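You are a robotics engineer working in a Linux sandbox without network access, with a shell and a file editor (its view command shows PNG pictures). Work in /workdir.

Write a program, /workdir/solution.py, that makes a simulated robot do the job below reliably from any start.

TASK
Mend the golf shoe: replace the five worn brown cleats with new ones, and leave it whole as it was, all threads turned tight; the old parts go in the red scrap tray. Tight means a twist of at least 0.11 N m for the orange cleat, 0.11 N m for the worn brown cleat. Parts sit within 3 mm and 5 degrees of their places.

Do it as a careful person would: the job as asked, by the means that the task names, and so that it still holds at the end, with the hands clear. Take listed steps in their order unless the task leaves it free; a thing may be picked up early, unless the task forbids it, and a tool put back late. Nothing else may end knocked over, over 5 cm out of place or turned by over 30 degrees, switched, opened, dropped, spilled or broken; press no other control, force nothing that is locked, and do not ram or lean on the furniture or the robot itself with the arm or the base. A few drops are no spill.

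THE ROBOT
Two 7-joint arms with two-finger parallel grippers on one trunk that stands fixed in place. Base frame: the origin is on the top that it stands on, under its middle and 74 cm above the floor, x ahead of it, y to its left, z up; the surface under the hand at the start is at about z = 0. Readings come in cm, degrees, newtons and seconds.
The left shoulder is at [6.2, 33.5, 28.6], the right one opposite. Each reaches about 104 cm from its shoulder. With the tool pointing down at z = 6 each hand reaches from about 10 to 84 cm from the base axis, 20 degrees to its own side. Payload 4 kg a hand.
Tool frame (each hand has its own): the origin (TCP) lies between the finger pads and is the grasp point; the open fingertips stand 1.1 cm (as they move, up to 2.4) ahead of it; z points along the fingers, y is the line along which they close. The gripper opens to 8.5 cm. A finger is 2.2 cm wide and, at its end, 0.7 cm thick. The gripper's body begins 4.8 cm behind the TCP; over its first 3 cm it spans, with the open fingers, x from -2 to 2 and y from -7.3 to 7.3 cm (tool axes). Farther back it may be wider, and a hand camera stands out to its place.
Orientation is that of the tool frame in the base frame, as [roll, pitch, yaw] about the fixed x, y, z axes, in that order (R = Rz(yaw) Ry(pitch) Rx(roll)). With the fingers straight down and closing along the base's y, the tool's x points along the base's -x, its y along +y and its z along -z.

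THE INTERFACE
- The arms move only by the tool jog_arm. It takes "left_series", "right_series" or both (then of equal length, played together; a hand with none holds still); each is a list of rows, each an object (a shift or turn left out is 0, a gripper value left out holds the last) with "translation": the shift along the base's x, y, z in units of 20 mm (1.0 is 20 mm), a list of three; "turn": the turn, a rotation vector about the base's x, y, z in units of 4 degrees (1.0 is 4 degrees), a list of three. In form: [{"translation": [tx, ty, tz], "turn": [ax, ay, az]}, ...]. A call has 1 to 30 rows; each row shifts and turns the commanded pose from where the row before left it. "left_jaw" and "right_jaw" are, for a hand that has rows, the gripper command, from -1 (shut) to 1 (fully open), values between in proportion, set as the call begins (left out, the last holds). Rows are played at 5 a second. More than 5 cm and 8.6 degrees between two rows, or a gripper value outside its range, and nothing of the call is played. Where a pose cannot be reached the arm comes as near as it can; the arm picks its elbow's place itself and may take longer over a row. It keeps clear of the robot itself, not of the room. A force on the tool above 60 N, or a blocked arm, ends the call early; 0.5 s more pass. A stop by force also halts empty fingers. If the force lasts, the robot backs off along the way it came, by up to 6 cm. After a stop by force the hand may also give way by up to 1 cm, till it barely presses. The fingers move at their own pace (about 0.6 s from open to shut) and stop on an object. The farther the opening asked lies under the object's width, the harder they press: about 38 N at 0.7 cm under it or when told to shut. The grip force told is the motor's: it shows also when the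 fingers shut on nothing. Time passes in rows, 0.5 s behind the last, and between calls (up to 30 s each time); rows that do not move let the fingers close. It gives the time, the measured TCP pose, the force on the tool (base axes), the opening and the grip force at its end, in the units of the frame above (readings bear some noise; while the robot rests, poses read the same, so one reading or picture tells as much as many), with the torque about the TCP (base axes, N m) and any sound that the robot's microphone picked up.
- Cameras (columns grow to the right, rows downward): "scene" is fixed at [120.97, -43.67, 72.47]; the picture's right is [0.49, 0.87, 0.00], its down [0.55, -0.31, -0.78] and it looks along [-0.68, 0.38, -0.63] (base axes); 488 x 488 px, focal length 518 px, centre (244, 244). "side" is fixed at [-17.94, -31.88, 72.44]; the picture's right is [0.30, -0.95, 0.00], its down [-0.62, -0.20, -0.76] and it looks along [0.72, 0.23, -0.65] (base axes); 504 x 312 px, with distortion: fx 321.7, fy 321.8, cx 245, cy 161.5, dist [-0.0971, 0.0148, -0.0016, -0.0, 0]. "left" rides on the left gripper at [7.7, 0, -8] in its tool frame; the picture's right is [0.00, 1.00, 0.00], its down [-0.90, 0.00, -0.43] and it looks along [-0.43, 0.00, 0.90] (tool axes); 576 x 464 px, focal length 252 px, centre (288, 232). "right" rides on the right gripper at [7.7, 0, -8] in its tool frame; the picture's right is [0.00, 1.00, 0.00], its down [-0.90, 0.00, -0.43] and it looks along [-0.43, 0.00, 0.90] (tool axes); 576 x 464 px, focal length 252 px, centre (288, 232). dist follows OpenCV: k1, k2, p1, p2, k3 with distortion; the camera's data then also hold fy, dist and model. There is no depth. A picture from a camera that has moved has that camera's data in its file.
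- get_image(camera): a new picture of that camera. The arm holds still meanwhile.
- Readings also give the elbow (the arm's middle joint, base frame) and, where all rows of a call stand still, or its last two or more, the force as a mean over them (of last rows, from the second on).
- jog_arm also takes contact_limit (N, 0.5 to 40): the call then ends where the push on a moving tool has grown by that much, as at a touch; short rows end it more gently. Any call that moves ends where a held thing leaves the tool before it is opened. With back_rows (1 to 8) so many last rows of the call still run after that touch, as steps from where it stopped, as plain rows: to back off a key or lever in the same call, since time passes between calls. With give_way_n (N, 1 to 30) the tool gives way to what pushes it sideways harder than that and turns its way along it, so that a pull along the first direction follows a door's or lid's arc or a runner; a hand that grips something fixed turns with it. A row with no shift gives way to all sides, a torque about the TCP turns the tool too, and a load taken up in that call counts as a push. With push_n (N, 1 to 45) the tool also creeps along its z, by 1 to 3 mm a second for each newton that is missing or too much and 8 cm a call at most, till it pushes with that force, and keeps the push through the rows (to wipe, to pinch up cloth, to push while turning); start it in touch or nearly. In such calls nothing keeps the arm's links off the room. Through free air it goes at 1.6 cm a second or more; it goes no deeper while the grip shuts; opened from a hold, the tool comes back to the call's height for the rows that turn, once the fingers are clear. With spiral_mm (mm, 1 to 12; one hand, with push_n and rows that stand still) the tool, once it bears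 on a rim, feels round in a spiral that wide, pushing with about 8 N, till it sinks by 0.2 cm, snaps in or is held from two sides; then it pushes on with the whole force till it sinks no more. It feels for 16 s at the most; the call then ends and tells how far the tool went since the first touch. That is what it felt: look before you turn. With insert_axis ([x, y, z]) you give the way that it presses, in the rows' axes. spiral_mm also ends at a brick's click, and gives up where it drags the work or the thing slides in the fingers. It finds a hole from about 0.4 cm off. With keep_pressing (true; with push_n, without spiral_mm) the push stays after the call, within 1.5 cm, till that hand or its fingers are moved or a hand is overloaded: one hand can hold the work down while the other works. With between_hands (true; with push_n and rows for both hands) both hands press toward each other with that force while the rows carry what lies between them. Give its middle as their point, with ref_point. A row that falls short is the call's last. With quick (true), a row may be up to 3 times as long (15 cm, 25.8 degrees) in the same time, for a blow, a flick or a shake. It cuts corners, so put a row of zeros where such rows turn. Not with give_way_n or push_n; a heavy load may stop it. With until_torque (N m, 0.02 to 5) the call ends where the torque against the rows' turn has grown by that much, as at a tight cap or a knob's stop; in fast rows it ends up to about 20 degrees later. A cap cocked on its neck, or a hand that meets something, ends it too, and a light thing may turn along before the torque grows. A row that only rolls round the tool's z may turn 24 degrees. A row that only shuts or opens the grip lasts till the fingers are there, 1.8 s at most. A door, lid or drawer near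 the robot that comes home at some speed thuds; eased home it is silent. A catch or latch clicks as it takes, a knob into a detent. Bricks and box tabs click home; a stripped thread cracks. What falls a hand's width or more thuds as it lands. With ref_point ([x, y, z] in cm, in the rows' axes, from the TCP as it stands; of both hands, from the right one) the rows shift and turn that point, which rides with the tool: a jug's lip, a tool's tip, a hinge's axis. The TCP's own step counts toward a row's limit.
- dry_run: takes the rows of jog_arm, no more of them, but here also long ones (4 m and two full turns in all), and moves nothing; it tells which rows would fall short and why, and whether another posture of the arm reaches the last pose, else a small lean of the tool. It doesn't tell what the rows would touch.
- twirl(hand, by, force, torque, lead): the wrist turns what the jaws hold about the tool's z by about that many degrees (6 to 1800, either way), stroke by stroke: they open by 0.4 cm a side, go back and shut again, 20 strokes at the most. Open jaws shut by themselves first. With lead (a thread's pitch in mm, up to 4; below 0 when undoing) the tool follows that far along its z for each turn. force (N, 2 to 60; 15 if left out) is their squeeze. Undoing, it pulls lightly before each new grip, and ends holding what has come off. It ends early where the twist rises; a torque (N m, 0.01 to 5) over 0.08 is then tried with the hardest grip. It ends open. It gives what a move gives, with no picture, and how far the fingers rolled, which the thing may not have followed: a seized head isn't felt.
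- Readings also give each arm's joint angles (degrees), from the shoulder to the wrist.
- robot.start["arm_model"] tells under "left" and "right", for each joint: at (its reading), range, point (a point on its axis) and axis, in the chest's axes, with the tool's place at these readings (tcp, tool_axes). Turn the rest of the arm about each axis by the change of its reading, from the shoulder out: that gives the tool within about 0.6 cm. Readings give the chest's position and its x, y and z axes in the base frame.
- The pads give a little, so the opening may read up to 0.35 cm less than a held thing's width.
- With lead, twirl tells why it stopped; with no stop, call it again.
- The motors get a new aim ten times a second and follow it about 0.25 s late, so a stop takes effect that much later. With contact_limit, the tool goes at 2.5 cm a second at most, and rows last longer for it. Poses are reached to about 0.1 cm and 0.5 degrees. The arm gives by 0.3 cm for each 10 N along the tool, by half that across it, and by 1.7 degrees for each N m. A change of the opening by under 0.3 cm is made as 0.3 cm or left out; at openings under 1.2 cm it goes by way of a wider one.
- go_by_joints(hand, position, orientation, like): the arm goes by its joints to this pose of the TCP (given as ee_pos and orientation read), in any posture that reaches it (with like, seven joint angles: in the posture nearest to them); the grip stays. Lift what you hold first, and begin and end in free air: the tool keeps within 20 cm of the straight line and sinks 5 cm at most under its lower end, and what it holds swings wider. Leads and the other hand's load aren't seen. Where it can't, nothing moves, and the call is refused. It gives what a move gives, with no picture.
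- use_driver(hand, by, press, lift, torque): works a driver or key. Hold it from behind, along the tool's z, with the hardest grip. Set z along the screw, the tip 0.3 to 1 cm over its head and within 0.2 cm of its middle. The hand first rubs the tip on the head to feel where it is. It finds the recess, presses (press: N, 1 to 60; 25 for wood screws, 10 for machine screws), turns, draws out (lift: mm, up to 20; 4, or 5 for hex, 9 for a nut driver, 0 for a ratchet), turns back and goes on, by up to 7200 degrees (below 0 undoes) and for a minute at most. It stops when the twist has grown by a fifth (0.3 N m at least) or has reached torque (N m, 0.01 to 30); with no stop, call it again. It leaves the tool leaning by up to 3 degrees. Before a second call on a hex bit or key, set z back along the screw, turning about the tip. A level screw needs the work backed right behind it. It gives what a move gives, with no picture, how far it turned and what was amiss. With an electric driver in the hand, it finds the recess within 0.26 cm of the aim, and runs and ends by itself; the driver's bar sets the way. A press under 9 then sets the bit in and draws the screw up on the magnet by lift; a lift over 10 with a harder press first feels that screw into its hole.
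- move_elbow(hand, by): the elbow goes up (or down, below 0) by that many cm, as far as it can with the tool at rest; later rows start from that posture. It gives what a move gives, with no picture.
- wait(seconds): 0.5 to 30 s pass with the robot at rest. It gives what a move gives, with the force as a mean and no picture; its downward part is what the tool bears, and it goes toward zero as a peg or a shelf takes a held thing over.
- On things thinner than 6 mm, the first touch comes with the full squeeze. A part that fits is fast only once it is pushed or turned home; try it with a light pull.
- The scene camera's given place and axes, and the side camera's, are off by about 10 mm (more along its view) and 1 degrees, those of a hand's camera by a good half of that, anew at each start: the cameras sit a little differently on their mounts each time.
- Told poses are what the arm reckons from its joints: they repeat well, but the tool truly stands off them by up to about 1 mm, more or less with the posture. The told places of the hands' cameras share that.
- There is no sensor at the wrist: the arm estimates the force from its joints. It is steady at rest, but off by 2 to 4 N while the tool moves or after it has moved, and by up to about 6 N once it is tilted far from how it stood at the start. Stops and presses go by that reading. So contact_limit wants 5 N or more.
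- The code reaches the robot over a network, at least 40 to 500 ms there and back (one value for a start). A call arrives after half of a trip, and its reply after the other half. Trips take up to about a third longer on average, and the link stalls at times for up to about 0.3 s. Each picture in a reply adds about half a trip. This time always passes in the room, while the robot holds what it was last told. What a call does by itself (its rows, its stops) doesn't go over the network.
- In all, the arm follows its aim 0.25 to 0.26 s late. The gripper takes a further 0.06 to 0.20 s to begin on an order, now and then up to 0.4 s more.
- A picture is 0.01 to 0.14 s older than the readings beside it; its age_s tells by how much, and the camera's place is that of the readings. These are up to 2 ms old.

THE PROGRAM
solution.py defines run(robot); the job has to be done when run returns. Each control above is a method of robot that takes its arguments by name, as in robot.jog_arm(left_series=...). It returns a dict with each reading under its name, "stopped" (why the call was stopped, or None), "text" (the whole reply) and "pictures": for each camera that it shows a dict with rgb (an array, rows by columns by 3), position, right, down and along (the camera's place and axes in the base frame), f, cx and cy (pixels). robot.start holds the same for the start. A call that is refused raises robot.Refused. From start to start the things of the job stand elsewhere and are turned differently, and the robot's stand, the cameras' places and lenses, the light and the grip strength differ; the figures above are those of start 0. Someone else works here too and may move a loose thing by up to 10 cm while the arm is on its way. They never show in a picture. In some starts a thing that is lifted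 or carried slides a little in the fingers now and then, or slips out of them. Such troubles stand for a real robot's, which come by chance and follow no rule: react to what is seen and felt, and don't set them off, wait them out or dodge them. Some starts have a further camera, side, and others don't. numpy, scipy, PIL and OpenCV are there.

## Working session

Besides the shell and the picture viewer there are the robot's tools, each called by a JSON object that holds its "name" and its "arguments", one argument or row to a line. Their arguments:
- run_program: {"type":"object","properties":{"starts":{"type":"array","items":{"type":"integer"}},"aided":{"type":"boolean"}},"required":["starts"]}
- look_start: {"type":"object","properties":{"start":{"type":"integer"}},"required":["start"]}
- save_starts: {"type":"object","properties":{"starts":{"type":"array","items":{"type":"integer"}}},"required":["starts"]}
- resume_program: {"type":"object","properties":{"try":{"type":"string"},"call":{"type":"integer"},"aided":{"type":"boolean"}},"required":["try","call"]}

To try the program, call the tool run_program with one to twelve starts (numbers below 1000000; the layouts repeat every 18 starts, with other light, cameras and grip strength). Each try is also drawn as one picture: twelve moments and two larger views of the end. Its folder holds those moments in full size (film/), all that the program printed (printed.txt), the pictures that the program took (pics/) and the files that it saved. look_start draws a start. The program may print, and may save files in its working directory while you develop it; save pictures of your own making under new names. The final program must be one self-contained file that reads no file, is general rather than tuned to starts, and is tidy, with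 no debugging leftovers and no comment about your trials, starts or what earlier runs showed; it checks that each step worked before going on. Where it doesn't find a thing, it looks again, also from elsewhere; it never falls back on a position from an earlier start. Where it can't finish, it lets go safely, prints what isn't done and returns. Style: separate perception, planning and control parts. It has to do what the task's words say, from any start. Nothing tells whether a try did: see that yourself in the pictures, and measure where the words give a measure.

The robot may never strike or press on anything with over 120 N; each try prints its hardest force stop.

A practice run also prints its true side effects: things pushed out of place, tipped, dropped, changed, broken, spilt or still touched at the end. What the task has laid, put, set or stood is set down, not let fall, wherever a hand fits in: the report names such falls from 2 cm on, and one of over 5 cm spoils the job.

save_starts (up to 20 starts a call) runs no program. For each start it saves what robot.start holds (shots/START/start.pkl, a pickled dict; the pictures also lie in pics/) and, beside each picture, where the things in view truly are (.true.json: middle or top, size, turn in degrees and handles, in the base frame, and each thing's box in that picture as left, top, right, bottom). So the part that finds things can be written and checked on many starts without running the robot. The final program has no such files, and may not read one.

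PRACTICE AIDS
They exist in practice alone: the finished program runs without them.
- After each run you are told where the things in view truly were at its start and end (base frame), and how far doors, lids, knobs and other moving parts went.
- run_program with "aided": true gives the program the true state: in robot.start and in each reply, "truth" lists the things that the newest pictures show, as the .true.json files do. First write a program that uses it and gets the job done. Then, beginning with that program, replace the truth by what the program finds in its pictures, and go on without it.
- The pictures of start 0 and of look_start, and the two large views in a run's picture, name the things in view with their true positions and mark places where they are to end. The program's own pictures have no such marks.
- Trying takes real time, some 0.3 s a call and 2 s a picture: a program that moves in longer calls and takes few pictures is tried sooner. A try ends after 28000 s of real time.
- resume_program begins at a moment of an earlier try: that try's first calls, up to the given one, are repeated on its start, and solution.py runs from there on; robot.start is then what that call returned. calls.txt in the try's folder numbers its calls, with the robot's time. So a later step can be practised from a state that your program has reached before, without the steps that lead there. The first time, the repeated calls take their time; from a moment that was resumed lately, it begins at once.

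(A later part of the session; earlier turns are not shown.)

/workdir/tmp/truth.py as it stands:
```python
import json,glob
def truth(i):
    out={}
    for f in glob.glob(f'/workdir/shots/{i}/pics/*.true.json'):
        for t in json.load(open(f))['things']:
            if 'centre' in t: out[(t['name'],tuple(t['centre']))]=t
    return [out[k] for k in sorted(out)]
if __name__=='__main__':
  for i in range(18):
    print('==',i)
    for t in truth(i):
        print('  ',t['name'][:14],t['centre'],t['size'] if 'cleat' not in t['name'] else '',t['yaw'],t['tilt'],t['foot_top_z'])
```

```bash
cd /workdir && cat dev/p7*.py; cat tmp/common.py
```

```text
class Hand:
    """What one arm does with the cleats. A step that does not work raises Trouble."""
    SHUT, FIRM = 0.0, 2.0  # the openings to ask for a hard grip on a cleat, and for a gentler one
    TIGHT = 0.15  # N m

    def __init__(self, robot, side, layout):
        self.arm, self.layout = Arm(robot, side), layout
        self.reach = self.arm.reach
        self.kind, self.held = None, None  # the cleat in the fingers, and its pose in the tool frame
        self.shoe = None  # the shoe's pose as this arm measures it
        self.let_go_at = None

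    # ---- Moving and looking

    def space(self, but=None, gap=None):
        return Space(self.reach, self.layout.solids(but), gap or self.arm.gap, self.held is not None, self.layout.ground)

    def holds_by_rim(self):
        return abs(self.arm.gap - 2 * CLEAT_RADIUS + 0.07) < 0.17

    def check(self, stopped=None):
        """Raises Trouble if the cleat has left the fingers or the move was stopped."""
        if self.held is not None and stopped:
            self.arm.jog([{}] * 3)
        if self.held is not None and self.arm.gap < 0.3:
            self.layout.watched.add(self.kind)
            self.empty()
            raise Trouble("the cleat has slipped out of the fingers")
        if stopped:
            raise Trouble(f"the arm was stopped: {stopped}")

    def empty(self):
        self.let_go_at = self.arm.pose(self.held.p)
        self.kind, self.held = None, None

    def open(self, gap=WORK_GAP):
        if abs(self.arm.gap - gap) > 0.2:
            self.arm.set_gap(gap)

    def travel(self, goal):
        """Goes to a pose by a clear way; False if there is none."""
        for route in itertools.islice(self.space().routes(self.arm.pose, goal), 3):
            if self.arm.can_follow(route):
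                self.check(self.arm.follow(route, 3.0 if self.held is not None else 4.0))
                self.arm.raise_elbow()
                return self.arm.is_at(goal)
        return False

    def travel_to_any(self, plans, pose_of, purpose):
        for plan in itertools.islice(plans, 5):
            if self.travel(pose_of(plan)):
                return plan
        raise Trouble(f"no way to {purpose}")

    def load_solids(self):
        return [] if self.held is None else [Solid(self.arm.pose(self.held.p) + corners(*[(-1.6, 1.6)] * 3))]

    def look(self):
        view = self.arm.picture()
        self.layout.notice(view, self.load_solids())
        return view

    def look_at(self, target, distance, others=(), steepness=0.6):
        """A view of the target, from another side than the other views if possible; None if there is none."""
        eyes = [view.camera.p for view in others]
        for pose in itertools.islice(self.space(target).viewpoints(target, distance, self.arm.pose, eyes, steepness), 4):
            if self.travel(pose):
                return self.look()
        return None

    def back_off(self, distance):
        """Draws the hand back along the fingers or upward, whichever leaves more room."""
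        space, now = self.space(self.arm.pose((0, 0, FINGER_TIP))), self.arm.pose
        ways = [[self.reach.within(p) for p in straight(now, now.shifted(distance * way))] for way in (-now.axis, UP)]
        self.arm.follow(max(ways, key=lambda way: min(space.clearance(p) for p in way)), contact_limit=15)

    def park(self):
        """Goes to this arm's own side, high up."""
        shoulder = self.reach.shoulder
        place = shoulder + turn_z(np.sign(shoulder[1]) * 45) @ (30, 0, 10)
        rolls = (np.clip(self.reach.roll(self.arm.pose), -120, 120), 0)
        self.travel_to_any(rolls, lambda roll: Pose(place, tool_axes(self.reach.heading(place, roll))), "park the arm")

    def recover(self):
        """Gets the hand clear after a step that did not work."""
        if self.held is None:
            self.open(NARROW_GAP if self.arm.gap < NARROW_GAP + 0.2 else WORK_GAP)
        if self.space().clearance(self.arm.pose) < 1:
            self.back_off(APPROACH)
        if self.arm.is_wound_up():
            self.back_off(max(40 - self.arm.pose.p[2], 1))
            place = self.reach.shoulder + turn_z(azimuth(self.arm.pose.p - self.reach.shoulder)) @ (45, 0, 14)
            self.arm.unwind(Pose(place, tool_axes(self.reach.heading(place))))
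        self.look()

    def study_sole(self):
        """Looks at the sole from several sides, which also calibrates the camera; gives the views."""
        views = []
        for _ in range(2):
            for x, distance in ((0, 30), (6, 20), (6, 22), (-9, 19), (3, 26), (7, 17)):
                view = self.look_at(self.layout.shoe((x, 0, SOLE_HEIGHT)), distance, views)
                views += [view] if view else []
            with contextlib.suppress(Trouble):
                shoe, misfit = calibrate(views, calibrate(views, self.layout.shoe)[0])
                if misfit < 1.0:
                    self.shoe = shoe
                    self.layout.set_shoe(shoe)
                    return views
        raise Trouble("the sole's sockets could not be measured")

    # ---- Loose cleats

    def examine(self, sighting):
        """The pose of a loose cleat."""
        self.open()
        views = []
        for distance in (19, 18, 21):
            view = self.look_at(sighting.p, distance, views)
            if view is None:
                break
            views.append(view)
            if len(views) > 1:
                cleat, match = find_cleat(views[-2:], sighting.p, sighting.kind, self.layout.furniture())
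                if match > 0.8:
                    return self.layout.settled(cleat, sum(unit(cleat.p - v.camera.p) for v in views[-2:]))
                if sighting not in self.layout.loose:
                    break
        raise Trouble("the cleat could not be made out where it was seen")

    def aim(self, cleat, kind):
        """How far a cleat now is from where it was."""
        view = self.arm.picture()
        seen, match = find_again(view, cleat, kind, self.layout.furniture())
        if match < 0.75 or np.linalg.norm(seen.p - cleat.p) > 0.9:
            raise Trouble("the cleat has moved")
        return (seen.p - cleat.p) * (1, 1, 0)

    def pick(self, cleat, kind, grasps, gap):
        self.open(gap)
        grasp = self.travel_to_any(grasps, lambda g: grasp_way(g)[0][0], "the cleat")
        shift = self.aim(cleat, kind)
        cleat, grasp = cleat.shifted(shift), grasp.shifted(shift)
        self.arm.follow([grasp_way(grasp)[0][0]])
        if self.arm.feel_toward(grasp.shifted(-0.3 * grasp.axis), 0.3) > 0.4:
            raise Trouble("the fingers met something on their way to the cleat")
        self.take(cleat, kind, grasp)
        self.check(self.arm.follow(grasp_way(self.arm.pose)[1]))

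    def take(self, cleat, kind, grasp):
        """Closes on a cleat that lies between the fingers, and lifts it a little."""
        shift = self.aim(cleat, kind)
        self.arm.feel_toward(grasp.shifted(shift), 0.12)
        self.arm.set_gap(self.SHUT)
        if not self.holds_by_rim():
            raise Trouble("the fingers did not close on the cleat's rim")
        held = self.arm.pose.inverse() @ cleat.shifted(shift)
        self.kind, self.held = kind, Pose(held.p * (1, 0, 1), held.R)
        self.layout.forget(cleat.p)
        self.check(self.arm.shift(LIFT * UP, 0.3))

    def measure_load(self):
        """Finds how the new cleat sits in the fingers; False if that cannot be told."""
        view = self.look()
        held, match = find_in_hand(view, self.held)
        if match > 0.8 and self.holds_by_rim():
            self.held = held
            return True
        return False

    def set_down(self, taker=None):
        """Stands the held cleat on a bare place and opens the fingers; gives the regrip that would follow."""
        places = plan_staging(self.space(), self.layout, self.held, self.arm.pose, taker)
        place = self.travel_to_any(places, lambda p: regrip_at(*p, self.held).release.shifted(1.5 * UP), "a bare place")
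        if self.kind == NEW:
            self.measure_load()
        plan = regrip_at(*place, self.held)
        if not self.arm.is_at(plan.release.shifted(1.5 * UP), 1.5, 12):
            raise Trouble("the cleat has turned in the fingers")
        self.check(self.arm.follow([plan.release.shifted(0.7 * UP)]))
        self.lay_down(plan.release.shifted(-0.6 * UP), 1.0)
        return plan

    def lay_down(self, lowest, leeway):
        """Lowers the held cleat till it rests, at most the leeway above the lowest pose, and lets go."""
        short = self.arm.feel_toward(lowest, 0.12, leeway)
        self.check()
        if short > leeway + 1:
            raise Trouble("something is in the way of the cleat")
        self.arm.shift(0.2 * UP)
        self.layout.remember(self.kind, self.arm.pose(self.held.p))
        self.arm.set_gap(WORK_GAP)
        self.empty()

    def put_aside(self, taker=None):
        self.set_down(taker)
        self.back_off(APPROACH)

    def regrip(self):
        """Sets the new cleat down and takes it again, its stem more nearly ahead."""
        plan = self.set_down()
        self.check(self.arm.follow(plan.swing(), 0.5, 5.0))
        self.take(plan.cleat, NEW, plan.grasp)
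        self.check(self.arm.shift(2 * UP))

    def scrap(self):
        """Lays the worn cleat in the tray."""
        layout = self.layout
        pose = self.travel_to_any(plan_scrapping(self.space(), layout, self.held), lambda p: p.shifted(4 * UP), "the tray")
        tray = layout.places["tray"]
        for height in (4.0, 0.9):
            if self.arm.feel_toward(pose.shifted(height * UP), 0.3) < 0.5:
                self.check()
                share, fit = layout.agreement(self.look(), "tray", self.load_solids())
                if layout.places["tray"] is tray and (fit > 0.45 or share < 0.1):
                    continue
            self.check(self.arm.follow([pose.shifted(4 * UP)]))
            view = self.look_at(layout.places["tray"].p, 36)
            if view:
                layout.follow_place(view, "tray", self.load_solids(), 1.0)
            raise Trouble("the tray is not where it was")
        self.lay_down(pose.shifted(-0.7 * UP), 1.2)
        self.arm.shift(4 * UP, 1.0)

    # ---- Cleats in the sole

    def hover(self, index, angle):
        """Brings the open fingers over a socket, ready for a stroke by this angle."""
        socket = self.layout.socket(index)
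        self.open(NARROW_GAP)
        over = Pose(socket + UP * (FINGER_TIP + 1.7), plan_stroke(self.space(socket), socket, angle))
        if np.linalg.norm((self.arm.pose.p - socket) * (3, 3, 1)) < FINGER_TIP + 3:
            self.check(self.arm.follow([Pose(over.p, self.arm.pose.R)] + self.reach.sweep(Pose(over.p, self.arm.pose.R), over)))
        elif not self.travel(over):
            raise Trouble("no way to the socket")
        if not self.arm.is_at(over, 0.08, 0.7):
            self.arm.follow([over])
        return over

    def grip_seated(self, over, opening, height=0.2):
        """Goes down from the hovering pose till the fingertips are this high over the sole, and grips."""
        if self.arm.feel_toward(over.shifted((height - 1.7) * UP), 0.3) > 0.45:
            raise Trouble("the fingers met something over the sole")
        self.arm.set_gap(opening)
        return self.holds_by_rim()

    def comes_away(self, slack=0.0):
        """Pulls lightly; tells whether the gripped cleat follows."""
        before = self.arm.pose.p[2]
        self.arm.shift((0.45 + slack) * UP, 0.25)
        free = self.arm.pose.p[2] - before > 0.25
        if not free:
            self.arm.shift(-0.45 * UP)
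        return free

    def unscrew(self, index):
        """Turns a cleat out of its socket and holds it."""
        layout, socket, kind = self.layout, self.layout.socket(index), self.layout.sockets[index]
        for _ in range(5):
            if not self.grip_seated(self.hover(index, STROKE), self.SHUT):
                self.open(NARROW_GAP)
                self.back_off(APPROACH)
                layout.sockets[index] = socket_state([self.look()], socket) or kind
                raise Trouble("the fingers did not close on the cleat in the sole")
            held = Pose(self.arm.pose.local(socket + UP * (HEAD_HALF + 0.1)), self.arm.pose.R.T)
            self.check(self.arm.twist(self.arm.pose.p, STROKE, THREAD_LEAD * STROKE / 360))
            if self.comes_away():
                self.kind, self.held, layout.sockets[index] = kind, held, EMPTY
                self.check(self.arm.shift(2.5 * UP))
                return
            self.open(NARROW_GAP)
        raise Trouble("the cleat does not come out of the sole")

    def start_thread(self, index):
        """Sets the held cleat into a socket and gives it its first turn."""
        socket = self.layout.socket(index)
        axes = plan_stroke(self.space(socket), socket, -STROKE)
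        over = lambda height: Pose(socket + UP * (height + HEAD_HALF + STEM_LENGTH) - axes @ self.held.p, axes)
        if not self.travel(over(2.0)):
            raise Trouble("no way to the socket")
        for feel_round in (False, True):
            if not (self.measure_load() and is_square(self.held)):
                raise Trouble("the cleat has turned in the fingers")
            self.seat_stem(socket, over)
            if feel_round:
                self.arm.jog([{}] * 2, push_n=8, spiral_mm=4)
            self.check(self.arm.twist(self.arm.pose(self.held.p), -STROKE, push_n=8))
            if not self.comes_away(0.25):
                self.kind, self.held, self.layout.sockets[index] = None, None, NEW
                self.open(NARROW_GAP)
                return
            self.check(self.arm.shift(1.5 * UP))
            self.check(self.arm.follow(self.reach.sweep(self.arm.pose, over(2.0))))
        raise Trouble("the cleat's thread did not take")

    def seat_stem(self, socket, over):
        """Stands the stem on the sole, and sets it anew till it is seen in the socket's middle."""
        for _ in range(3):
            self.check(self.arm.follow([over(0.6)], 0.5))
            self.arm.feel_toward(over(-0.8), 0.12, 1.2)
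            self.check()
            resting = Pose(socket + UP * (HEAD_HALF + STEM_LENGTH - 0.07), self.arm.pose.R @ self.held.R)
            seen, match = find_again(self.arm.picture(), resting, NEW)
            if match < 0.8 or np.linalg.norm((seen.p - socket)[:2]) < 0.13:
                return
            self.held = self.arm.pose.inverse() @ seen
            self.arm.shift(0.7 * UP)

    def spin(self, index):
        """How a seated new cleat is turned, from 0 to 60 degrees."""
        seen, match = find_again(self.look(), Pose(self.layout.socket(index) + UP * HEAD_HALF, np.eye(3)), NEW, rise=0.2)
        if match < 0.7:
            self.layout.sockets[index] = socket_state([self.look()], self.layout.socket(index)) or NEW
            raise Trouble("the new cleat is not seen in its socket")
        return seen.yaw % 60

    def turn_on(self, index, over, angle, opening):
        """One clockwise stroke; gives the twist that the cleat bears at its end."""
        sink = THREAD_LEAD * angle / 360
        if not self.grip_seated(over, opening, 0.2 + sink):
            raise Trouble("the fingers did not close on the cleat in the sole")
        self.check(self.arm.twist(self.arm.pose.p, -angle, -sink))
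        loaded = self.arm.moment[2]
        self.open(NARROW_GAP)
        return loaded - self.arm.moment[2]

    def is_tight(self, index):
        """Twists a seated cleat on: it is tight if it stays as it is under the twist."""
        for opening in (self.FIRM, self.SHUT):
            over = self.hover(index, -25)
            before = self.spin(index)
            torque = self.turn_on(index, over, 25, opening)
            self.hover(index, -25)
            if abs(wrap(self.spin(index) - before, 60)) > 7:
                return False
            if torque > self.TIGHT:
                break
        return True

    def tighten(self, index, strokes_due):
        """Turns a seated cleat on till it is tight; False if it never gets so."""
        for stroke in range(4):
            if stroke >= strokes_due and self.is_tight(index):
                return True
            self.turn_on(index, self.hover(index, -STROKE), STROKE, self.FIRM if stroke < 2 else self.SHUT)
        return self.is_tight(index)
import sys,glob,pickle,json,time,os
sys.path.insert(0,'/workdir/tmp')
from truth import truth
src=''.join(open(f).read() for f in sorted(glob.glob('/workdir/dev/p[0-9]_*.py')))
exec(compile(src,'solution','exec'),globals())
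np.set_printoptions(precision=2,suppress=True,linewidth=200)
def true_shoe(i):
    T=truth(i%18); yaw=[t['yaw'] for t in T if 'worn' in t['name']][0]
    P=np.array([t['centre'] for t in T if t['centre'][2]>12 and 'cleat' in t['name']])
    c=P.mean(0)-turn_z(yaw)@np.r_[SOCKETS.mean(0),0]
    return Pose.flat(c[0],c[1],yaw)
def true_thing(i,name):
    for k in (i%18,i%18+18):
        for t in truth(k):
            if name in t['name']:
                P=Pose.flat(*t['centre'][:2],t['yaw'])
                return P@Pose.flat(0,-9.65,0) if name=='leaflet' else P
def start_views(i):
    s=pickle.load(open(f'/workdir/shots/{i}/start.pkl','rb')); out={}
    for k,p in s['pictures'].items():
        if k in('left','right'):
            out[k]=View(p,Mount(told_pose(p).inverse()@Pose(np.array(s[k+'_ee_pos']),Rotation.from_euler('xyz',s[k+'_orientation'],degrees=True).as_matrix())),s[k+'_finger_gap'])
        else: out[k]=View(p)
    return out
def load_log(run):
    L=pickle.load(open(f'/workdir/runs/{run}/log.pkl','rb')); m={'left':Mount(),'right':Mount()}; out=[]
    for tag,pic,p,R,gap,T,side,q,el in L:
        m[side].tool=told_pose(pic).inverse()@Pose(p,R); v=View(pic,m[side],gap); v.tag=tag; v.truth=T; v.rgb=pic['rgb']; v.side=side; out.append(v)
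    return out
def montage(ims,cols=4,sc=1.0,f='/workdir/tmp/a.png'):
    ims=[np.uint8(np.clip(i,0,255)) for i in ims]; ims=[np.dstack([i]*3) if i.ndim==2 else i for i in ims]
    while len(ims)%cols: ims.append(ims[0]*0)
    im=np.vstack([np.hstack(ims[i:i+cols]) for i in range(0,len(ims),cols)])[:,:,::-1]
    cv2.imwrite(f,cv2.resize(im,None,fx=sc,fy=sc,interpolation=cv2.INTER_AREA if sc<1 else cv2.INTER_CUBIC))
RUNS=['011_start0','011_start17','011_start10','012_start28','012_start4','012_start32','012_start38','012_start47','012_start55']
def crop(v,p,r=2.2,n=120,im=None):
    u=v.project(np.array(p,float)); h=r*v.scale(np.array(p,float))
    M=np.array([[2*h/n,0,u[0]-h],[0,2*h/n,u[1]-h]])
    return cv2.warpAffine(v.image if im is None else im,M,(n,n),flags=cv2.INTER_CUBIC|cv2.WARP_INVERSE_MAP)
def cal_log(run):
    V=load_log(run); e,p,yaw=pickle.load(open('/workdir/tmp/cal.pkl','rb'))[run]
    V[0].mount.error=e; V[0].mount.known=True
    for v in V: v.update()
    return V,Pose.flat(p[0],p[1],yaw,p[2])
def loose_sets(V):
    T={tuple(t['centre']):t for v in V for t in v.truth or [] if 'orange' in t['name'] and 'centre' in t and t['centre'][2]<5}
    for c,t in sorted(T.items()):
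        vs=[v for v in V if v.tag=='loose' and np.linalg.norm(np.cross(np.array(c)-v.told.p,v.tool.R@SIGHT))<0.8]
        if len(vs)>=2: yield np.array(c),t,vs
def show_fit(patches,pose):
    out=[]
    for p in patches:
        d=p.draw(pose); im=np.dstack([p.view.sample(p.view.image[...,k].copy(),p.points) for k in range(3)])
        out+=[im,np.dstack([p.layers[...,0],d[...,0],d[...,0]])*255,np.dstack([p.layers[...,-1],d[...,-1],d[...,-1]])*255*p.weights[...,-1:].clip(0.3,1)]
    return out
SH={'left':np.array([6,33,28.56]),'right':np.array([6,-33,28.56])}
def layout_of(run):
    V,sh=cal_log(run); L=Layout(list(SH.values())); L.set_shoe(sh); high=[v for v in V if v.tag=='high']; L.overviews=[v for v in V if v.tag in("high","cal")]; L.watched={NEW,WORN}; L.ground=0
    for n,ar,w in (('leaflet',sh.p,45),('holder',sh((25,0,0)),18),('tray',sh.p,45)):
        P,s=locate(high,L.MOVABLE[n][0],ar,w,L.shoe_solids); L.set_place(n,P)
    L.sockets=[socket_state([v for v in V if v.tag=='cal'],L.socket(i)) for i in range(7)]
    return V,L
def draw_solids(v,solids,im=None):
    im=np.uint8(np.clip(v.image,0,255)).copy()
    for s in solids:
        x,y=np.meshgrid(np.arange(v.width),np.arange(v.height)); r=np.dstack([(x-v.centre[0])/v.focal[0],(y-v.centre[1])/v.focal[1],np.ones_like(x)])@v.camera.R.T
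        m=np.uint8(np.isfinite(s.entry(v.camera.p,r))); cv2.drawContours(im,cv2.findContours(m,cv2.RETR_LIST,cv2.CHAIN_APPROX_NONE)[0],-1,(0,255,0),1)
    return im
def true_layout(i):
    T=list({ (t['name'],tuple(t['centre'])):t for k in (i%18,i%18+18) for t in truth(k)}.values())
    L=Layout(list(SH.values())); sh=true_shoe(i); L.set_shoe(sh)
    L.set_place('tray',true_thing(i,'tray') or sh@Pose.flat(-30,0,0)); L.set_place('holder',true_thing(i,'holder') or HOLD.get(i%18) or locate([start_views(i%18)['scene']],HOLDER,sh((25,0,0)),18,L.shoe_solids)[0]); L.set_place('leaflet',true_thing(i,'leaflet'))
    L.sockets=[NEW]*7; C=[]
    for t in T:
        if 'orange' in t['name'] and t['centre'][2]<6:
            ax={0:UP,180:-UP}.get(t['tilt'],None)
            if ax is None: ax=turn_z(LEAN_AZ)@turn_about([0,t['tilt'],0])@UP
            c=np.array(t['centre'])+0.2*ax
            if t['tilt']==0: c[2]=0.9+(1.8-0.45 if c[2]>2 else 0)
            if t['tilt']==180: c[2]=0.45
            C.append(Pose(c,look_along(ax))); L.loose.append(Sighting(NEW,c,20))
    side=min(SH,key=lambda s:np.linalg.norm(SH[s]-sh.p))
    return L,C,side
LEAN_AZ=12
HOLD={0:Pose.flat(78.4,-6.8,12),14:Pose.flat(77.8,-11,27),2:Pose.flat(78,-3.5,0),11:Pose.flat(83,-3.5,0)}
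def pics(run):
    P,shoe,places=pickle.load(open(f'/workdir/runs/{run}/pics.pkl','rb'))
    def view(i):
        p,cam,gap,tp,tR,err,T,n=P[i]; p=dict(p); p['rgb']=cv2.imdecode(p['rgb'],1); m=Mount(Pose(tp,tR))
        if not err.any(): err=next((q[5] for q in P[i:] if q[1]==cam and q[5].any()),err)
        m.error=err; m.known=True
        v=View(p,m,gap); v.truth=T; v.side=cam; v.rgb=p['rgb']; return v
    view.n=len(P); view.P=P
    L=Layout(list(SH.values())); L.set_shoe(Pose.flat(shoe[0][0],shoe[0][1],shoe[1],shoe[0][2])); L.ground=0; L.watched={NEW}
    for k,(p,y) in places.items(): L.set_place(k,Pose.flat(p[0],p[1],y))
    return view,L
def nearest_truth(v,p,name='cleat'):
    return min([t for t in v.truth or [] if 'centre' in t and name in t['name'] and 'holder' not in t['name']],key=lambda t:np.linalg.norm(t['centre']-p),default=None)
```

```bash
cd /workdir; ls runs | tail -30; for s in 4; do cat runs/014_start$s/printed.txt | tail -25; done; grep -n "did not close" runs/014_start4/debug.txt | head -5
```

```text
002_start0
003_start0
005_start0
006_start0
007_start0
008_start0
009_start14
010_start0
011_start0
011_start10
011_start17
012_start28
012_start32
012_start38
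012_start4
012_start47
012_start55
013_start9
014_start0
014_start1
014_start10
014_start11
014_start12
014_start14
014_start16
014_start17
014_start2
014_start3
014_start4
014_start8
Setback: the fingers did not close on the cleat in the sole
Setback: the fingers did not close on the cleat in the sole
Setback: the fingers did not close on the cleat in the sole
Setback: the fingers did not close on the cleat in the sole
Setback: the fingers did not close on the cleat in the sole
Setback: the fingers did not close on the cleat in the sole
Setback: the fingers did not close on the cleat in the sole
Setback: the fingers did not close on the cleat in the sole
Setback: the fingers did not close on the cleat in the sole
Setback: the fingers did not close on the cleat in the sole
Setback: the fingers did not close on the cleat in the sole
Setback: the fingers did not close on the cleat in the sole
Setback: the fingers did not close on the cleat in the sole
Setback: the fingers did not close on the cleat in the sole
Setback: the cleat could not be made out where it was seen
Setback: the tray is not where it was
Done: all cleats are new and tight, the worn ones are in the tray.
calls 789 pics 152 sim 1317s real 1153s cpu 107s
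321: 384   688s   ! turn_on Trouble('the fingers did not close on the cleat in the sole')
322: 384   688s ! tighten Trouble('the fingers did not close on the cleat in the sole')
332: 393   700s     ! turn_on Trouble('the fingers did not close on the cleat in the sole')
333: 393   700s   ! is_tight Trouble('the fingers did not close on the cleat in the sole')
334: 393   700s ! tighten Trouble('the fingers did not close on the cleat in the sole')
```

```bash
cd /workdir && sed -n 295,345p runs/014_start4/debug.txt | cut -c1-220; sed -n 378,396p runs/014_start4/calls.txt | cut -c1-260
```

```text
 350   623s   < is_tight  -> False [0.7]
 353   629s     feel [47.04 -0.46 15.24] short 0.05 F [-1.   0.6  0.7]
 356   637s   < turn_on 3 <[47.04 -0.46 16.57] ax[ 0.  0. -1.] y113> 150.00 2.00 -> 0.04 [0.0]
 356   637s   > is_tight 3
 359   643s       pic 66 [47.02 -0.43 16.62] gap 3.2 [('oran', [47.0, -0.4, 13.1], -21.0, 17)]
 359   643s       < find_again <[47.04 -0.46 12.97] ax[0. 0. 1.] y0> new -> (<[46.72 -0.71 12.86] ax[-0.04 -0.02  1.  ] y99> 0.95) [0.0]
 359   643s     < spin 3 -> 39.04 [0.3]
 360   645s       feel [47.04 -0.46 15.1 ] short 0.08 F [ 2.  -0.7  0.5]
 363   649s     < turn_on 3 <[47.04 -0.46 16.57] ax[ 0.  0. -1.] y51> 25 2.00 -> 0.00 [0.0]
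 365   652s       pic 67 [47.07 -0.45 16.51] gap 3.24 [('oran', [46.9, -0.3, 13.1], -47.0, 17)]
 365   652s       < find_again <[47.04 -0.46 12.97] ax[0. 0. 1.] y0> new -> (<[46.76 -0.56 12.97] ax[-0.05  0.    1.  ] y132> 0.95) [0.0]
 365   652s     < spin 3 -> 11.71 [0.3]
 365   652s   < is_tight  -> False [0.7]
 368   658s     feel [47.04 -0.46 15.24] short 0.03 F [0.  0.3 0.4]
 371   666s   < turn_on 3 <[47.04 -0.46 16.57] ax[ 0.  0. -1.] y113> 150.00 0.00 -> 0.01 [0.0]
 371   666s   > is_tight 3
 374   671s       pic 68 [47.07 -0.47 16.56] gap 3.16 [('oran', [47.2, -0.4, 13.1], 163.0, 17)]
 374   671s       < find_again <[47.04 -0.46 12.97] ax[0. 0. 1.] y0> new -> (<[47.27 -0.53 13.13] ax[0.03 0.02 1.  ] y105> 0.96) [0.0]
 374   671s     < spin 3 -> 44.85 [0.3]
 375   673s       feel [47.04 -0.46 15.1 ] short 0.17 F [ 0.5 -1.5  0.4]
 378   678s     < turn_on 3 <[47.04 -0.46 16.57] ax[ 0.  0. -1.] y51> 25 2.00 -> -0.01 [0.0]
 380   680s       pic 69 [47.08 -0.47 16.55] gap 3.24 [('oran', [47.1, -0.3, 13.1], 139.0, 17)]
 380   680s       < find_again <[47.04 -0.46 12.97] ax[0. 0. 1.] y0> new -> (<[47.14 -0.44 13.12] ax[0.04 0.02 1.  ] y83> 0.96) [0.0]
 380   680s     < spin 3 -> 22.85 [0.3]
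 380   680s   < is_tight  -> False [0.7]
 383   686s     feel [47.04 -0.46 15.24] short 0.02 F [0.8 0.6 0. ]
 384   688s   ! turn_on Trouble('the fingers did not close on the cleat in the sole')
 384   688s ! tighten Trouble('the fingers did not close on the cleat in the sole')
 384   688s > recover 
 385   689s   > back_off 4.50
 387   692s   pic 70 [47.05 -0.43 19.79] gap 3.2 [('oran', [47.0, -0.4, 13.1], 139.0, 19)]
 387   692s > tighten 3 0
 387   692s   > is_tight 3
 391   696s       pic 71 [47.05 -0.41 16.58] gap 3.2 [('oran', [47.0, -0.4, 13.1], 139.0, 19)]
 391   696s       < find_again <[47.04 -0.46 12.97] ax[0. 0. 1.] y0> new -> (<[47.02 -0.58 13.16] ax[0.04 0.02 1.  ] y84> 0.96) [0.0]
 391   696s     < spin 3 -> 24.02 [0.3]
 392   698s       feel [47.04 -0.46 15.1 ] short 0.13 F [ 0.4  0.5 -0.4]
 393   700s     ! turn_on Trouble('the fingers did not close on the cleat in the sole')
 393   700s   ! is_tight Trouble('the fingers did not close on the cleat in the sole')
 393   700s ! tighten Trouble('the fingers did not close on the cleat in the sole')
 393   700s > recover 
 394   702s   > back_off 4.50
 396   704s   pic 72 [47.03 -0.38 19.65] gap 3.24 [('oran', [46.9, -0.3, 13.1], 138.0, 20)]
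 396   704s > tighten 3 0
 396   704s   > is_tight 3
 400   707s       pic 73 [47.04 -0.39 16.63] gap 3.24 [('oran', [46.9, -0.3, 13.1], 138.0, 20)]
 400   707s       < find_again <[47.04 -0.46 12.97] ax[0. 0. 1.] y0> new -> (<[46.95 -0.5  13.11] ax[0.04 0.01 1.  ] y142> 0.96) [0.0]
 400   707s     < spin 3 -> 22.50 [0.3]
 401   709s       feel [47.04 -0.46 15.1 ] short 0.07 F [ 1.1 -0.9  0.6]
 402   711s     ! turn_on Trouble('the fingers did not close on the cleat in the sole')
 402   711s   ! is_tight Trouble('the fingers did not close on the cleat in the sole')
378 677.6 s jog_arm
379 679.8 s jog_arm
380 679.9 s get_image
381 683.6 s jog_arm
382 684.5 s jog_arm
383 686.2 s jog_arm
384 687.8 s jog_arm
385 689.1 s jog_arm
386 691.7 s jog_arm
387 691.8 s get_image
388 692.1 s dry_run
389 695.5 s jog_arm
390 696.5 s jog_arm
391 696.5 s get_image
392 698.5 s jog_arm
393 700.4 s jog_arm
394 701.8 s jog_arm
395 704.3 s jog_arm
396 704.4 s get_image
```

```bash
cd /workdir && sed -n 225,295p runs/014_start4/debug.txt | cut -c1-200; echo ...; grep -n "did not close" runs/014_start4/debug.txt | tail -1; sed -n 455,520p runs/014_start4/debug.txt | cut -c1-200
```

```text
 272   488s > scrap 
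 276   498s   feel [16.4  -6.01  7.41] short 0.08 F [ 0.6 -1.3  0.3]
 277   498s   pic 50 [16.46 -5.97  7.44] gap 2.46 [('worn', [16.4, -6.0, 5.3], 127.0, 0)]
 278   502s   feel [16.4  -6.01  4.31] short 0.12 F [ 2.  -0.3  0. ]
 279   502s   pic 51 [16.43 -5.9   4.27] gap 2.46 [('worn', [16.4, -5.9, 2.1], 127.0, 1)]
 279   502s   > lay_down <[16.4  -6.01  2.71] ax[ 0.  0. -1.] y-60> 1.20
 280   505s     stopped: stopped in row 12 (right hand): the force on the tool changed by as much as was asked; the commanded pose now 
 280   505s     feel [16.4  -6.01  2.71] short 0.58 F [ 1.2 -0.5  0.5]
 283   509s > fetch new
 283   509s   > examine S(new [ 60.11 -17.86   2.5 ] f1)
 286   514s     pic 52 [ 57.61 -13.56  11.53] gap 3.55 [('worn', [52.5, -6.7, 12.7], 0.0, 0)]
 289   518s     pic 53 [ 60.   -18.69  11.92] gap 3.55 [('oran', [60.7, -17.7, 2.0], -124.0, 0)]
 289   518s     < find_cleat [ 60.11 -17.86   2.5 ] new -> (<[ 60.68 -17.8    2.23] ax[0. 0. 1.] y116> 0.97) [0.9]
 289   518s   < examine  -> <[ 60.68 -17.82   2.27] ax[0. 0. 1.] y116> [2.1]
 289   518s   > pick <[ 60.68 -17.82   2.27] ax[0. 0. 1.] y116> new 3.60
 292   524s       pic 54 [ 59.96 -20.16   8.54] gap 3.55 [('oran', [60.7, -17.7, 2.0], -124.0, 0)]
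 292   524s       < find_again <[ 60.68 -17.82   2.27] ax[0. 0. 1.] y116> new -> (<[ 60.64 -17.9    2.27] ax[0.01 0.   1.  ] y115> 0.98) [0.1]
 292   524s     < aim <[ 60.68 -17.82   2.27] ax[0. 0. 1.] y116> new -> [-0.04 -0.09 -0.  ] [0.1]
 294   529s     feel [ 60.48 -18.34   4.89] short 0.07 F [ 0.  -1.6  0.2]
 294   529s     > take <[ 60.64 -17.9    2.27] ax[0. 0. 1.] y116> new <[ 60.53 -18.2    4.63] ax[ 0.17  0.47 -0.87] y-110>
 295   529s         pic 55 [ 60.5  -18.41   4.87] gap 3.55 [('oran', [60.7, -17.7, 2.0], -124.0, 0)]
 295   529s         < find_again <[ 60.64 -17.9    2.27] ax[0. 0. 1.] y116> new -> (<[ 60.63 -17.95   2.28] ax[0.01 0.01 1.  ] y116> 0.97) [0.1]
 295   529s       < aim <[ 60.64 -17.9    2.27] ax[0. 0. 1.] y116> new -> [-0.01 -0.05  0.  ] [0.1]
 296   530s       feel [ 60.52 -18.26   4.63] short 0.03 F [-0.1 -1.1  0. ]
 300   536s pic 56 [ 59.79 -20.26  10.15] gap 2.38 [('oran', [59.9, -19.8, 7.5], -124.0, 0)]
 300   536s < find_in_hand <[ 0.91 -0.    2.21] ax[-0.5  -0.   -0.87] y130> -> (<[ 0.89 -0.05  2.22] ax[-0.53 -0.   -0.85] y-51> 0.96) [0.1]
 300   536s > regrip 
 300   536s   > set_down 
 303   539s     pic 57 [ 49.84 -19.2    4.81] gap 2.38 [('oran', [49.7, -18.6, 2.2], -97.0, 2)]
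 303   539s     < find_in_hand <[ 0.89 -0.05  2.22] ax[-0.53 -0.   -0.85] y-51> -> (<[ 0.51 -0.02  2.71] ax[-0.48 -0.   -0.88] y-49> 0.92) [0.2]
 304   541s     > lay_down <[ 49.85 -19.63   2.94] ax[-0.07  0.48 -0.88] y-82> 1.00
 305   544s       stopped: stopped in row 11 (right hand): the force on the tool changed by as much as was asked; the commanded pose now 
 305   544s       feel [ 49.85 -19.63   2.94] short 0.40 F [ 0.8 -0.1  1.6]
 307   546s   < set_down  -> . [2.0]
 308   549s   > take <[ 49.76 -18.79   0.92] ax[0. 0. 1.] y-37> new <[ 49.76 -18.79   2.92] ax[ 0.  0. -1.] y-82>
 309   549s       pic 58 [ 49.72 -18.83   2.91] gap 3.63 [('oran', [49.8, -19.1, 0.7], -97.0, 0)]
 309   549s       < find_again <[ 49.76 -18.79   0.92] ax[0. 0. 1.] y-37> new -> (<[ 49.85 -19.22   0.93] ax[ 0.   -0.01  1.  ] y-156> 0.98) [0.1]
 309   549s     < aim <[ 49.76 -18.79   0.92] ax[0. 0. 1.] y-37> new -> [ 0.09 -0.43  0.  ] [0.1]
 310   550s     feel [ 49.85 -19.22   2.92] short 0.11 F [ 0.1 -1.2  0.7]
 314   555s pic 59 [ 49.93 -19.16   5.78] gap 2.38 [('oran', [49.9, -19.1, 3.5], -97.0, 0)]
 314   555s < find_in_hand <[0.04 0.   2.01] ax[ 0.01 -0.   -1.  ] y-45> -> (<[-0.05 -0.02  2.02] ax[ 0.04 -0.   -1.  ] y-45> 0.97) [0.1]
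 314   555s > start_thread 3
 318   566s   pic 60 [47.05 -0.27 17.33] gap 2.38 [('oran', [47.1, -0.3, 15.1], 98.0, 0)]
 318   566s   < find_in_hand <[-0.05 -0.02  2.02] ax[ 0.04 -0.   -1.  ] y-45> -> (<[-0.03 -0.03  2.02] ax[ 0.03 -0.   -1.  ] y-45> 0.97) [0.0]
 318   566s   > seat_stem [47.04 -0.46 12.52]
 320   571s     stopped: stopped in row 11 (right hand): the force on the tool changed by as much as was asked; the commanded pose now 
 320   571s     feel [47.06 -0.42 14.65] short 0.65 F [ 0.  -0.1  1. ]
 321   571s     pic 61 [46.99 -0.36 15.29] gap 2.38 [('oran', [47.0, -0.4, 13.0], 99.0, 0)]
 321   571s     < find_again <[47.04 -0.46 13.35] ax[-0.01  0.02  1.  ] y159> new -> (<[46.99 -0.33 13.35] ax[-0.01  0.02  1.  ] y99> 0.97) [0.0]
 324   576s     stopped: stopped in row 10 (right hand): the force on the tool changed by as much as was asked; the commanded pose now 
 324   576s     feel [47.11 -0.5  14.56] short 0.76 F [1.8 1.7 0.1]
 325   576s     pic 62 [46.98 -0.37 15.3 ] gap 2.38 [('oran', [47.0, -0.4, 13.0], 99.0, 0)]
 325   576s     < find_again <[47.04 -0.46 13.35] ax[-0.01  0.02  1.  ] y99> new -> (<[46.98 -0.33 13.35] ax[-0.01  0.01  1.  ] y100> 0.98) [0.0]
 328   580s     stopped: stopped in row 9 (right hand): the force on the tool changed by as much as was asked; the commanded pose now l
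 328   580s     feel [47.12 -0.52 14.57] short 0.85 F [ 1.8 -1.9  1.3]
 329   580s     pic 63 [47.16 -0.59 15.42] gap 2.38 [('oran', [47.2, -0.6, 13.2], 99.0, 0)]
 329   580s     < find_again <[47.04 -0.46 13.35] ax[-0.01  0.01  1.  ] y100> new -> (<[47.16 -0.63 13.35] ax[-0.01  0.01  1.  ] y100> 0.97) [0.1]
 333   588s   < comes_away 0.25 -> False [0.0]
 334   590s > tighten 3 1
 338   601s     feel [47.04 -0.46 15.24] short 0.05 F [ 0.8 -0.3  2.8]
 341   608s   < turn_on 3 <[47.04 -0.46 16.57] ax[ 0.  0. -1.] y113> 150.00 2.00 -> 0.03 [0.0]
 341   608s   > is_tight 3
 344   614s       pic 64 [47.08 -0.47 16.62] gap 3.2 [('oran', [46.5, -0.3, 13.2], 158.0, 0)]
 344   614s       < find_again <[47.04 -0.46 12.97] ax[0. 0. 1.] y0> new -> (<[46.45 -0.51 13.14] ax[0.01 0.   1.  ] y97> 0.98) [0.0]
 344   614s     < spin 3 -> 37.12 [0.3]
 345   616s       feel [47.04 -0.46 15.1 ] short 0.05 F [-0.6 -0.8  1.1]
 348   621s     < turn_on 3 <[47.04 -0.46 16.57] ax[ 0.  0. -1.] y51> 25 2.00 -> -0.01 [0.0]
 350   623s       pic 65 [47.01 -0.44 16.52] gap 3.16 [('oran', [47.0, -0.5, 13.1], 129.0, 19)]
 350   623s       < find_again <[47.04 -0.46 12.97] ax[0. 0. 1.] y0> new -> (<[47.02 -0.63 13.19] ax[0.03 0.01 1.  ] y135> 0.96) [0.0]
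 350   623s     < spin 3 -> 14.50 [0.3]
 350   623s   < is_tight  -> False [0.7]
...
478: 499   821s ! tighten Trouble('the fingers did not close on the cleat in the sole')
 482   801s > recover 
 483   802s   > back_off 4.50
 485   805s   pic 92 [46.93 -0.39 19.58] gap 3.24 [('oran', [47.0, -0.3, 13.1], 140.0, 18)]
 485   805s > tighten 3 0
 485   805s   > is_tight 3
 488   806s       pic 93 [47.1  -0.41 16.57] gap 3.24 [('oran', [47.0, -0.3, 13.1], 140.0, 18)]
 488   806s       < find_again <[47.04 -0.46 12.97] ax[0. 0. 1.] y0> new -> (<[47.02 -0.49 13.08] ax[0.04 0.01 1.  ] y144> 0.96) [0.0]
 488   806s     < spin 3 -> 24.32 [0.3]
 489   808s       feel [47.04 -0.46 15.1 ] short 0.18 F [ 0.3 -1.2 -0.1]
 490   810s     ! turn_on Trouble('the fingers did not close on the cleat in the sole')
 490   810s   ! is_tight Trouble('the fingers did not close on the cleat in the sole')
 490   810s ! tighten Trouble('the fingers did not close on the cleat in the sole')
 490   810s > recover 
 491   812s   > back_off 4.50
 493   814s   pic 94 [47.02 -0.32 19.56] gap 3.24 [('oran', [46.9, -0.3, 13.1], 140.0, 20)]
 493   814s > tighten 3 0
 493   814s   > is_tight 3
 497   817s       pic 95 [47.05 -0.43 16.62] gap 3.24 [('oran', [46.9, -0.3, 13.1], 140.0, 20)]
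 497   817s       < find_again <[47.04 -0.46 12.97] ax[0. 0. 1.] y0> new -> (<[46.93 -0.42 13.11] ax[0.04 0.01 1.  ] y145> 0.96) [0.1]
 497   817s     < spin 3 -> 25.04 [0.3]
 498   819s       feel [47.04 -0.46 15.1 ] short 0.08 F [-0.4  0.1 -1.5]
 499   821s     ! turn_on Trouble('the fingers did not close on the cleat in the sole')
 499   821s   ! is_tight Trouble('the fingers did not close on the cleat in the sole')
 499   821s ! tighten Trouble('the fingers did not close on the cleat in the sole')
 499   821s > recover 
 500   823s   > back_off 4.50
 502   825s   pic 96 [47.06 -0.38 19.61] gap 3.2 [('oran', [47.0, -0.3, 13.1], 141.0, 18)]
 502   825s > tighten 3 0
 502   825s   > is_tight 3
 506   828s       pic 97 [47.06 -0.54 16.58] gap 3.2 [('oran', [47.0, -0.3, 13.1], 141.0, 18)]
 506   828s       < find_again <[47.04 -0.46 12.97] ax[0. 0. 1.] y0> new -> (<[47.08 -0.4  13.2 ] ax[ 0.04 -0.    1.  ] y85> 0.96) [0.0]
 506   828s     < spin 3 -> 25.38 [0.3]
 507   830s       feel [47.04 -0.46 15.1 ] short 0.21 F [0.5 0.4 0.4]
 510   834s     < turn_on 3 <[47.04 -0.46 16.57] ax[ 0.  0. -1.] y51> 25 2.00 -> 0.01 [0.0]
 512   837s       pic 98 [46.98 -0.47 16.57] gap 3.24 [('oran', [47.0, -0.4, 13.0], 120.0, 0)]
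 512   837s       < find_again <[47.04 -0.46 12.97] ax[0. 0. 1.] y0> new -> (<[46.93 -0.56 13.06] ax[0.01 0.01 1.  ] y120> 0.98) [0.0]
 512   837s     < spin 3 -> 59.90 [0.3]
 512   837s   < is_tight  -> False [0.8]
 515   843s     feel [47.04 -0.46 15.24] short 0.15 F [-0.8  0.2  0.6]
 518   851s   < turn_on 3 <[47.04 -0.46 16.57] ax[ 0.  0. -1.] y113> 150.00 2.00 -> 0.20 [0.0]
 518   851s   > is_tight 3
 521   856s       pic 99 [47.01 -0.54 16.61] gap 3.24 [('oran', [47.0, -0.4, 12.9], -29.0, 0)]
 521   856s       < find_again <[47.04 -0.46 12.97] ax[0. 0. 1.] y0> new -> (<[46.98 -0.52 12.98] ax[0.   0.01 1.  ] y91> 0.98) [0.0]
 521   856s     < spin 3 -> 30.58 [0.3]
 522   858s       feel [47.04 -0.46 15.1 ] short 0.10 F [ 2.3 -0.7  0.9]
 525   863s     < turn_on 3 <[47.04 -0.46 16.57] ax[ 0.  0. -1.] y51> 25 2.00 -> 0.01 [0.0]
 527   865s       pic 100 [47.06 -0.4  16.6 ] gap 3.2 [('oran', [47.0, -0.4, 12.8], -53.0, 0)]
 527   865s       < find_again <[47.04 -0.46 12.97] ax[0. 0. 1.] y0> new -> (<[46.98 -0.54 12.95] ax[0. 0. 1.] y127> 0.98) [0.0]
 527   865s     < spin 3 -> 6.58 [0.3]
 527   865s   < is_tight  -> False [0.8]
 530   872s     feel [47.04 -0.46 15.24] short 0.10 F [0.8 0.3 0.1]
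 533   879s   < turn_on 3 <[47.04 -0.46 16.57] ax[ 0.  0. -1.] y113> 150.00 2.00 -> 0.07 [0.0]
 533   879s   > is_tight 3
 535   884s       pic 101 [47.04 -0.45 16.59] gap 3.24 [('oran', [47.0, -0.4, 12.7], -150.0, 0)]
 535   884s       < find_again <[47.04 -0.46 12.97] ax[0. 0. 1.] y0> new -> (<[47.06 -0.42 12.96] ax[-0.   -0.01  1.  ] y90> 0.99) [0.0]
 535   884s     < spin 3 -> 29.60 [0.3]
 536   886s       feel [47.04 -0.46 15.1 ] short 0.09 F [ 0.  -0.2  0.1]
 539   890s     < turn_on 3 <[47.04 -0.46 16.57] ax[ 0.  0. -1.] y51> 25 2.00 -> 0.10 [0.0]
 541   892s       pic 102 [47.07 -0.48 16.61] gap 3.24 [('oran', [47.0, -0.4, 12.7], -150.0, 0)]
 541   892s       < find_again <[47.04 -0.46 12.97] ax[0. 0. 1.] y0> new -> (<[47.01 -0.45 12.95] ax[0. 0. 1.] y90> 0.99) [0.0]
 541   892s     < spin 3 -> 29.81 [0.3]
 544   895s       pic 103 [46.99 -0.44 16.52] gap 3.24 [('oran', [47.0, -0.4, 12.7], -150.0, 0)]
 544   895s       < find_again <[47.04 -0.46 12.97] ax[0. 0. 1.] y0> new -> (<[47.04 -0.42 13.  ] ax[ 0. -0.  1.] y149> 0.99) [0.0]
 544   895s     < spin 3 -> 29.39 [0.3]
 545   897s       feel [47.04 -0.46 15.1 ] short 0.04 F [0.7 0.4 1.2]
 548   901s     < turn_on 3 <[47.04 -0.46 16.57] ax[ 0.  0. -1.] y51> 25 0.00 -> 0.54 [0.0]
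```

```bash
cd /workdir && cat tmp/t13.py; for s in 1 2 8 10 11 12 14 16 17 3 0; do echo "== $s: $(grep -c Setback runs/014_start$s/printed.txt) $(grep calls runs/014_start$s/printed.txt)"; grep Setback runs/014_start$s/printed.txt | sort | uniq -c; done
```

```text
exec(open('/workdir/tmp/common.py').read())
ims=[]
for run,i in (('014_start8',49),('014_start8',51),('014_start8',53),('014_start1',24),('014_start1',23)):
    view,L=pics(run); v=view(i); c=v.tool((0,0,2.1)); ims.append(crop(v,c,2.6,168))
    t=nearest_truth(v,c); print(run,i,v.tool.local(t['centre']),t['tilt'],angle_between(v.tool.axis,-UP))
    P=Patch(v,c,NEW); h,m=find_in_hand(v,Pose(np.array([0,0,2.0]),np.diag([1,-1,-1.]))); print('   ',h.p,angle_in_hand(h.axis),m)
    ims+=[cv2.resize(x,(168,168)) for x in show_fit([P],v.tool@h)]
montage(ims,8,1)
== 1: 4 calls 524 pics 104 sim 982s real 891s cpu 83s
      4 Setback: the cleat has turned in the fingers
== 2: 1 calls 542 pics 101 sim 1048s real 923s cpu 80s
      1 Setback: the cleat has moved
== 8: 31 calls 373 pics 112 sim 633s real 694s cpu 96s
     31 Setback: the cleat has turned in the fingers
== 10: 12 calls 886 pics 196 sim 1567s real 1370s cpu 182s
      6 Setback: the cleat could not be made out where it was seen
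      3 Setback: the cleat has moved
      1 Setback: the cleat has slipped out of the fingers
      1 Setback: the fingers met something on their way to the cleat
      1 Setback: the tray is not where it was
== 11: 22 calls 1128 pics 268 sim 1983s real 1829s cpu 204s
      1 Setback: the cleat has moved
      1 Setback: the cleat has slipped out of the fingers
     20 Setback: the cleat has turned in the fingers
== 12: 0 calls 834 pics 161 sim 1346s real 1228s cpu 122s
== 14: 2 calls 648 pics 126 sim 1158s real 1052s cpu 99s
      2 Setback: the cleat has moved
== 16: 4 calls 656 pics 127 sim 1177s real 1074s cpu 124s
      1 Setback: the cleat has moved
      2 Setback: the cleat has slipped out of the fingers
      1 Setback: the cleat has turned in the fingers
== 17: 0 calls 518 pics 93 sim 1093s real 937s cpu 78s
== 3: 0 calls 538 pics 98 sim 1161s real 971s cpu 72s
== 0: 0 calls 540 pics 98 sim 990s real 896s cpu 77s
```

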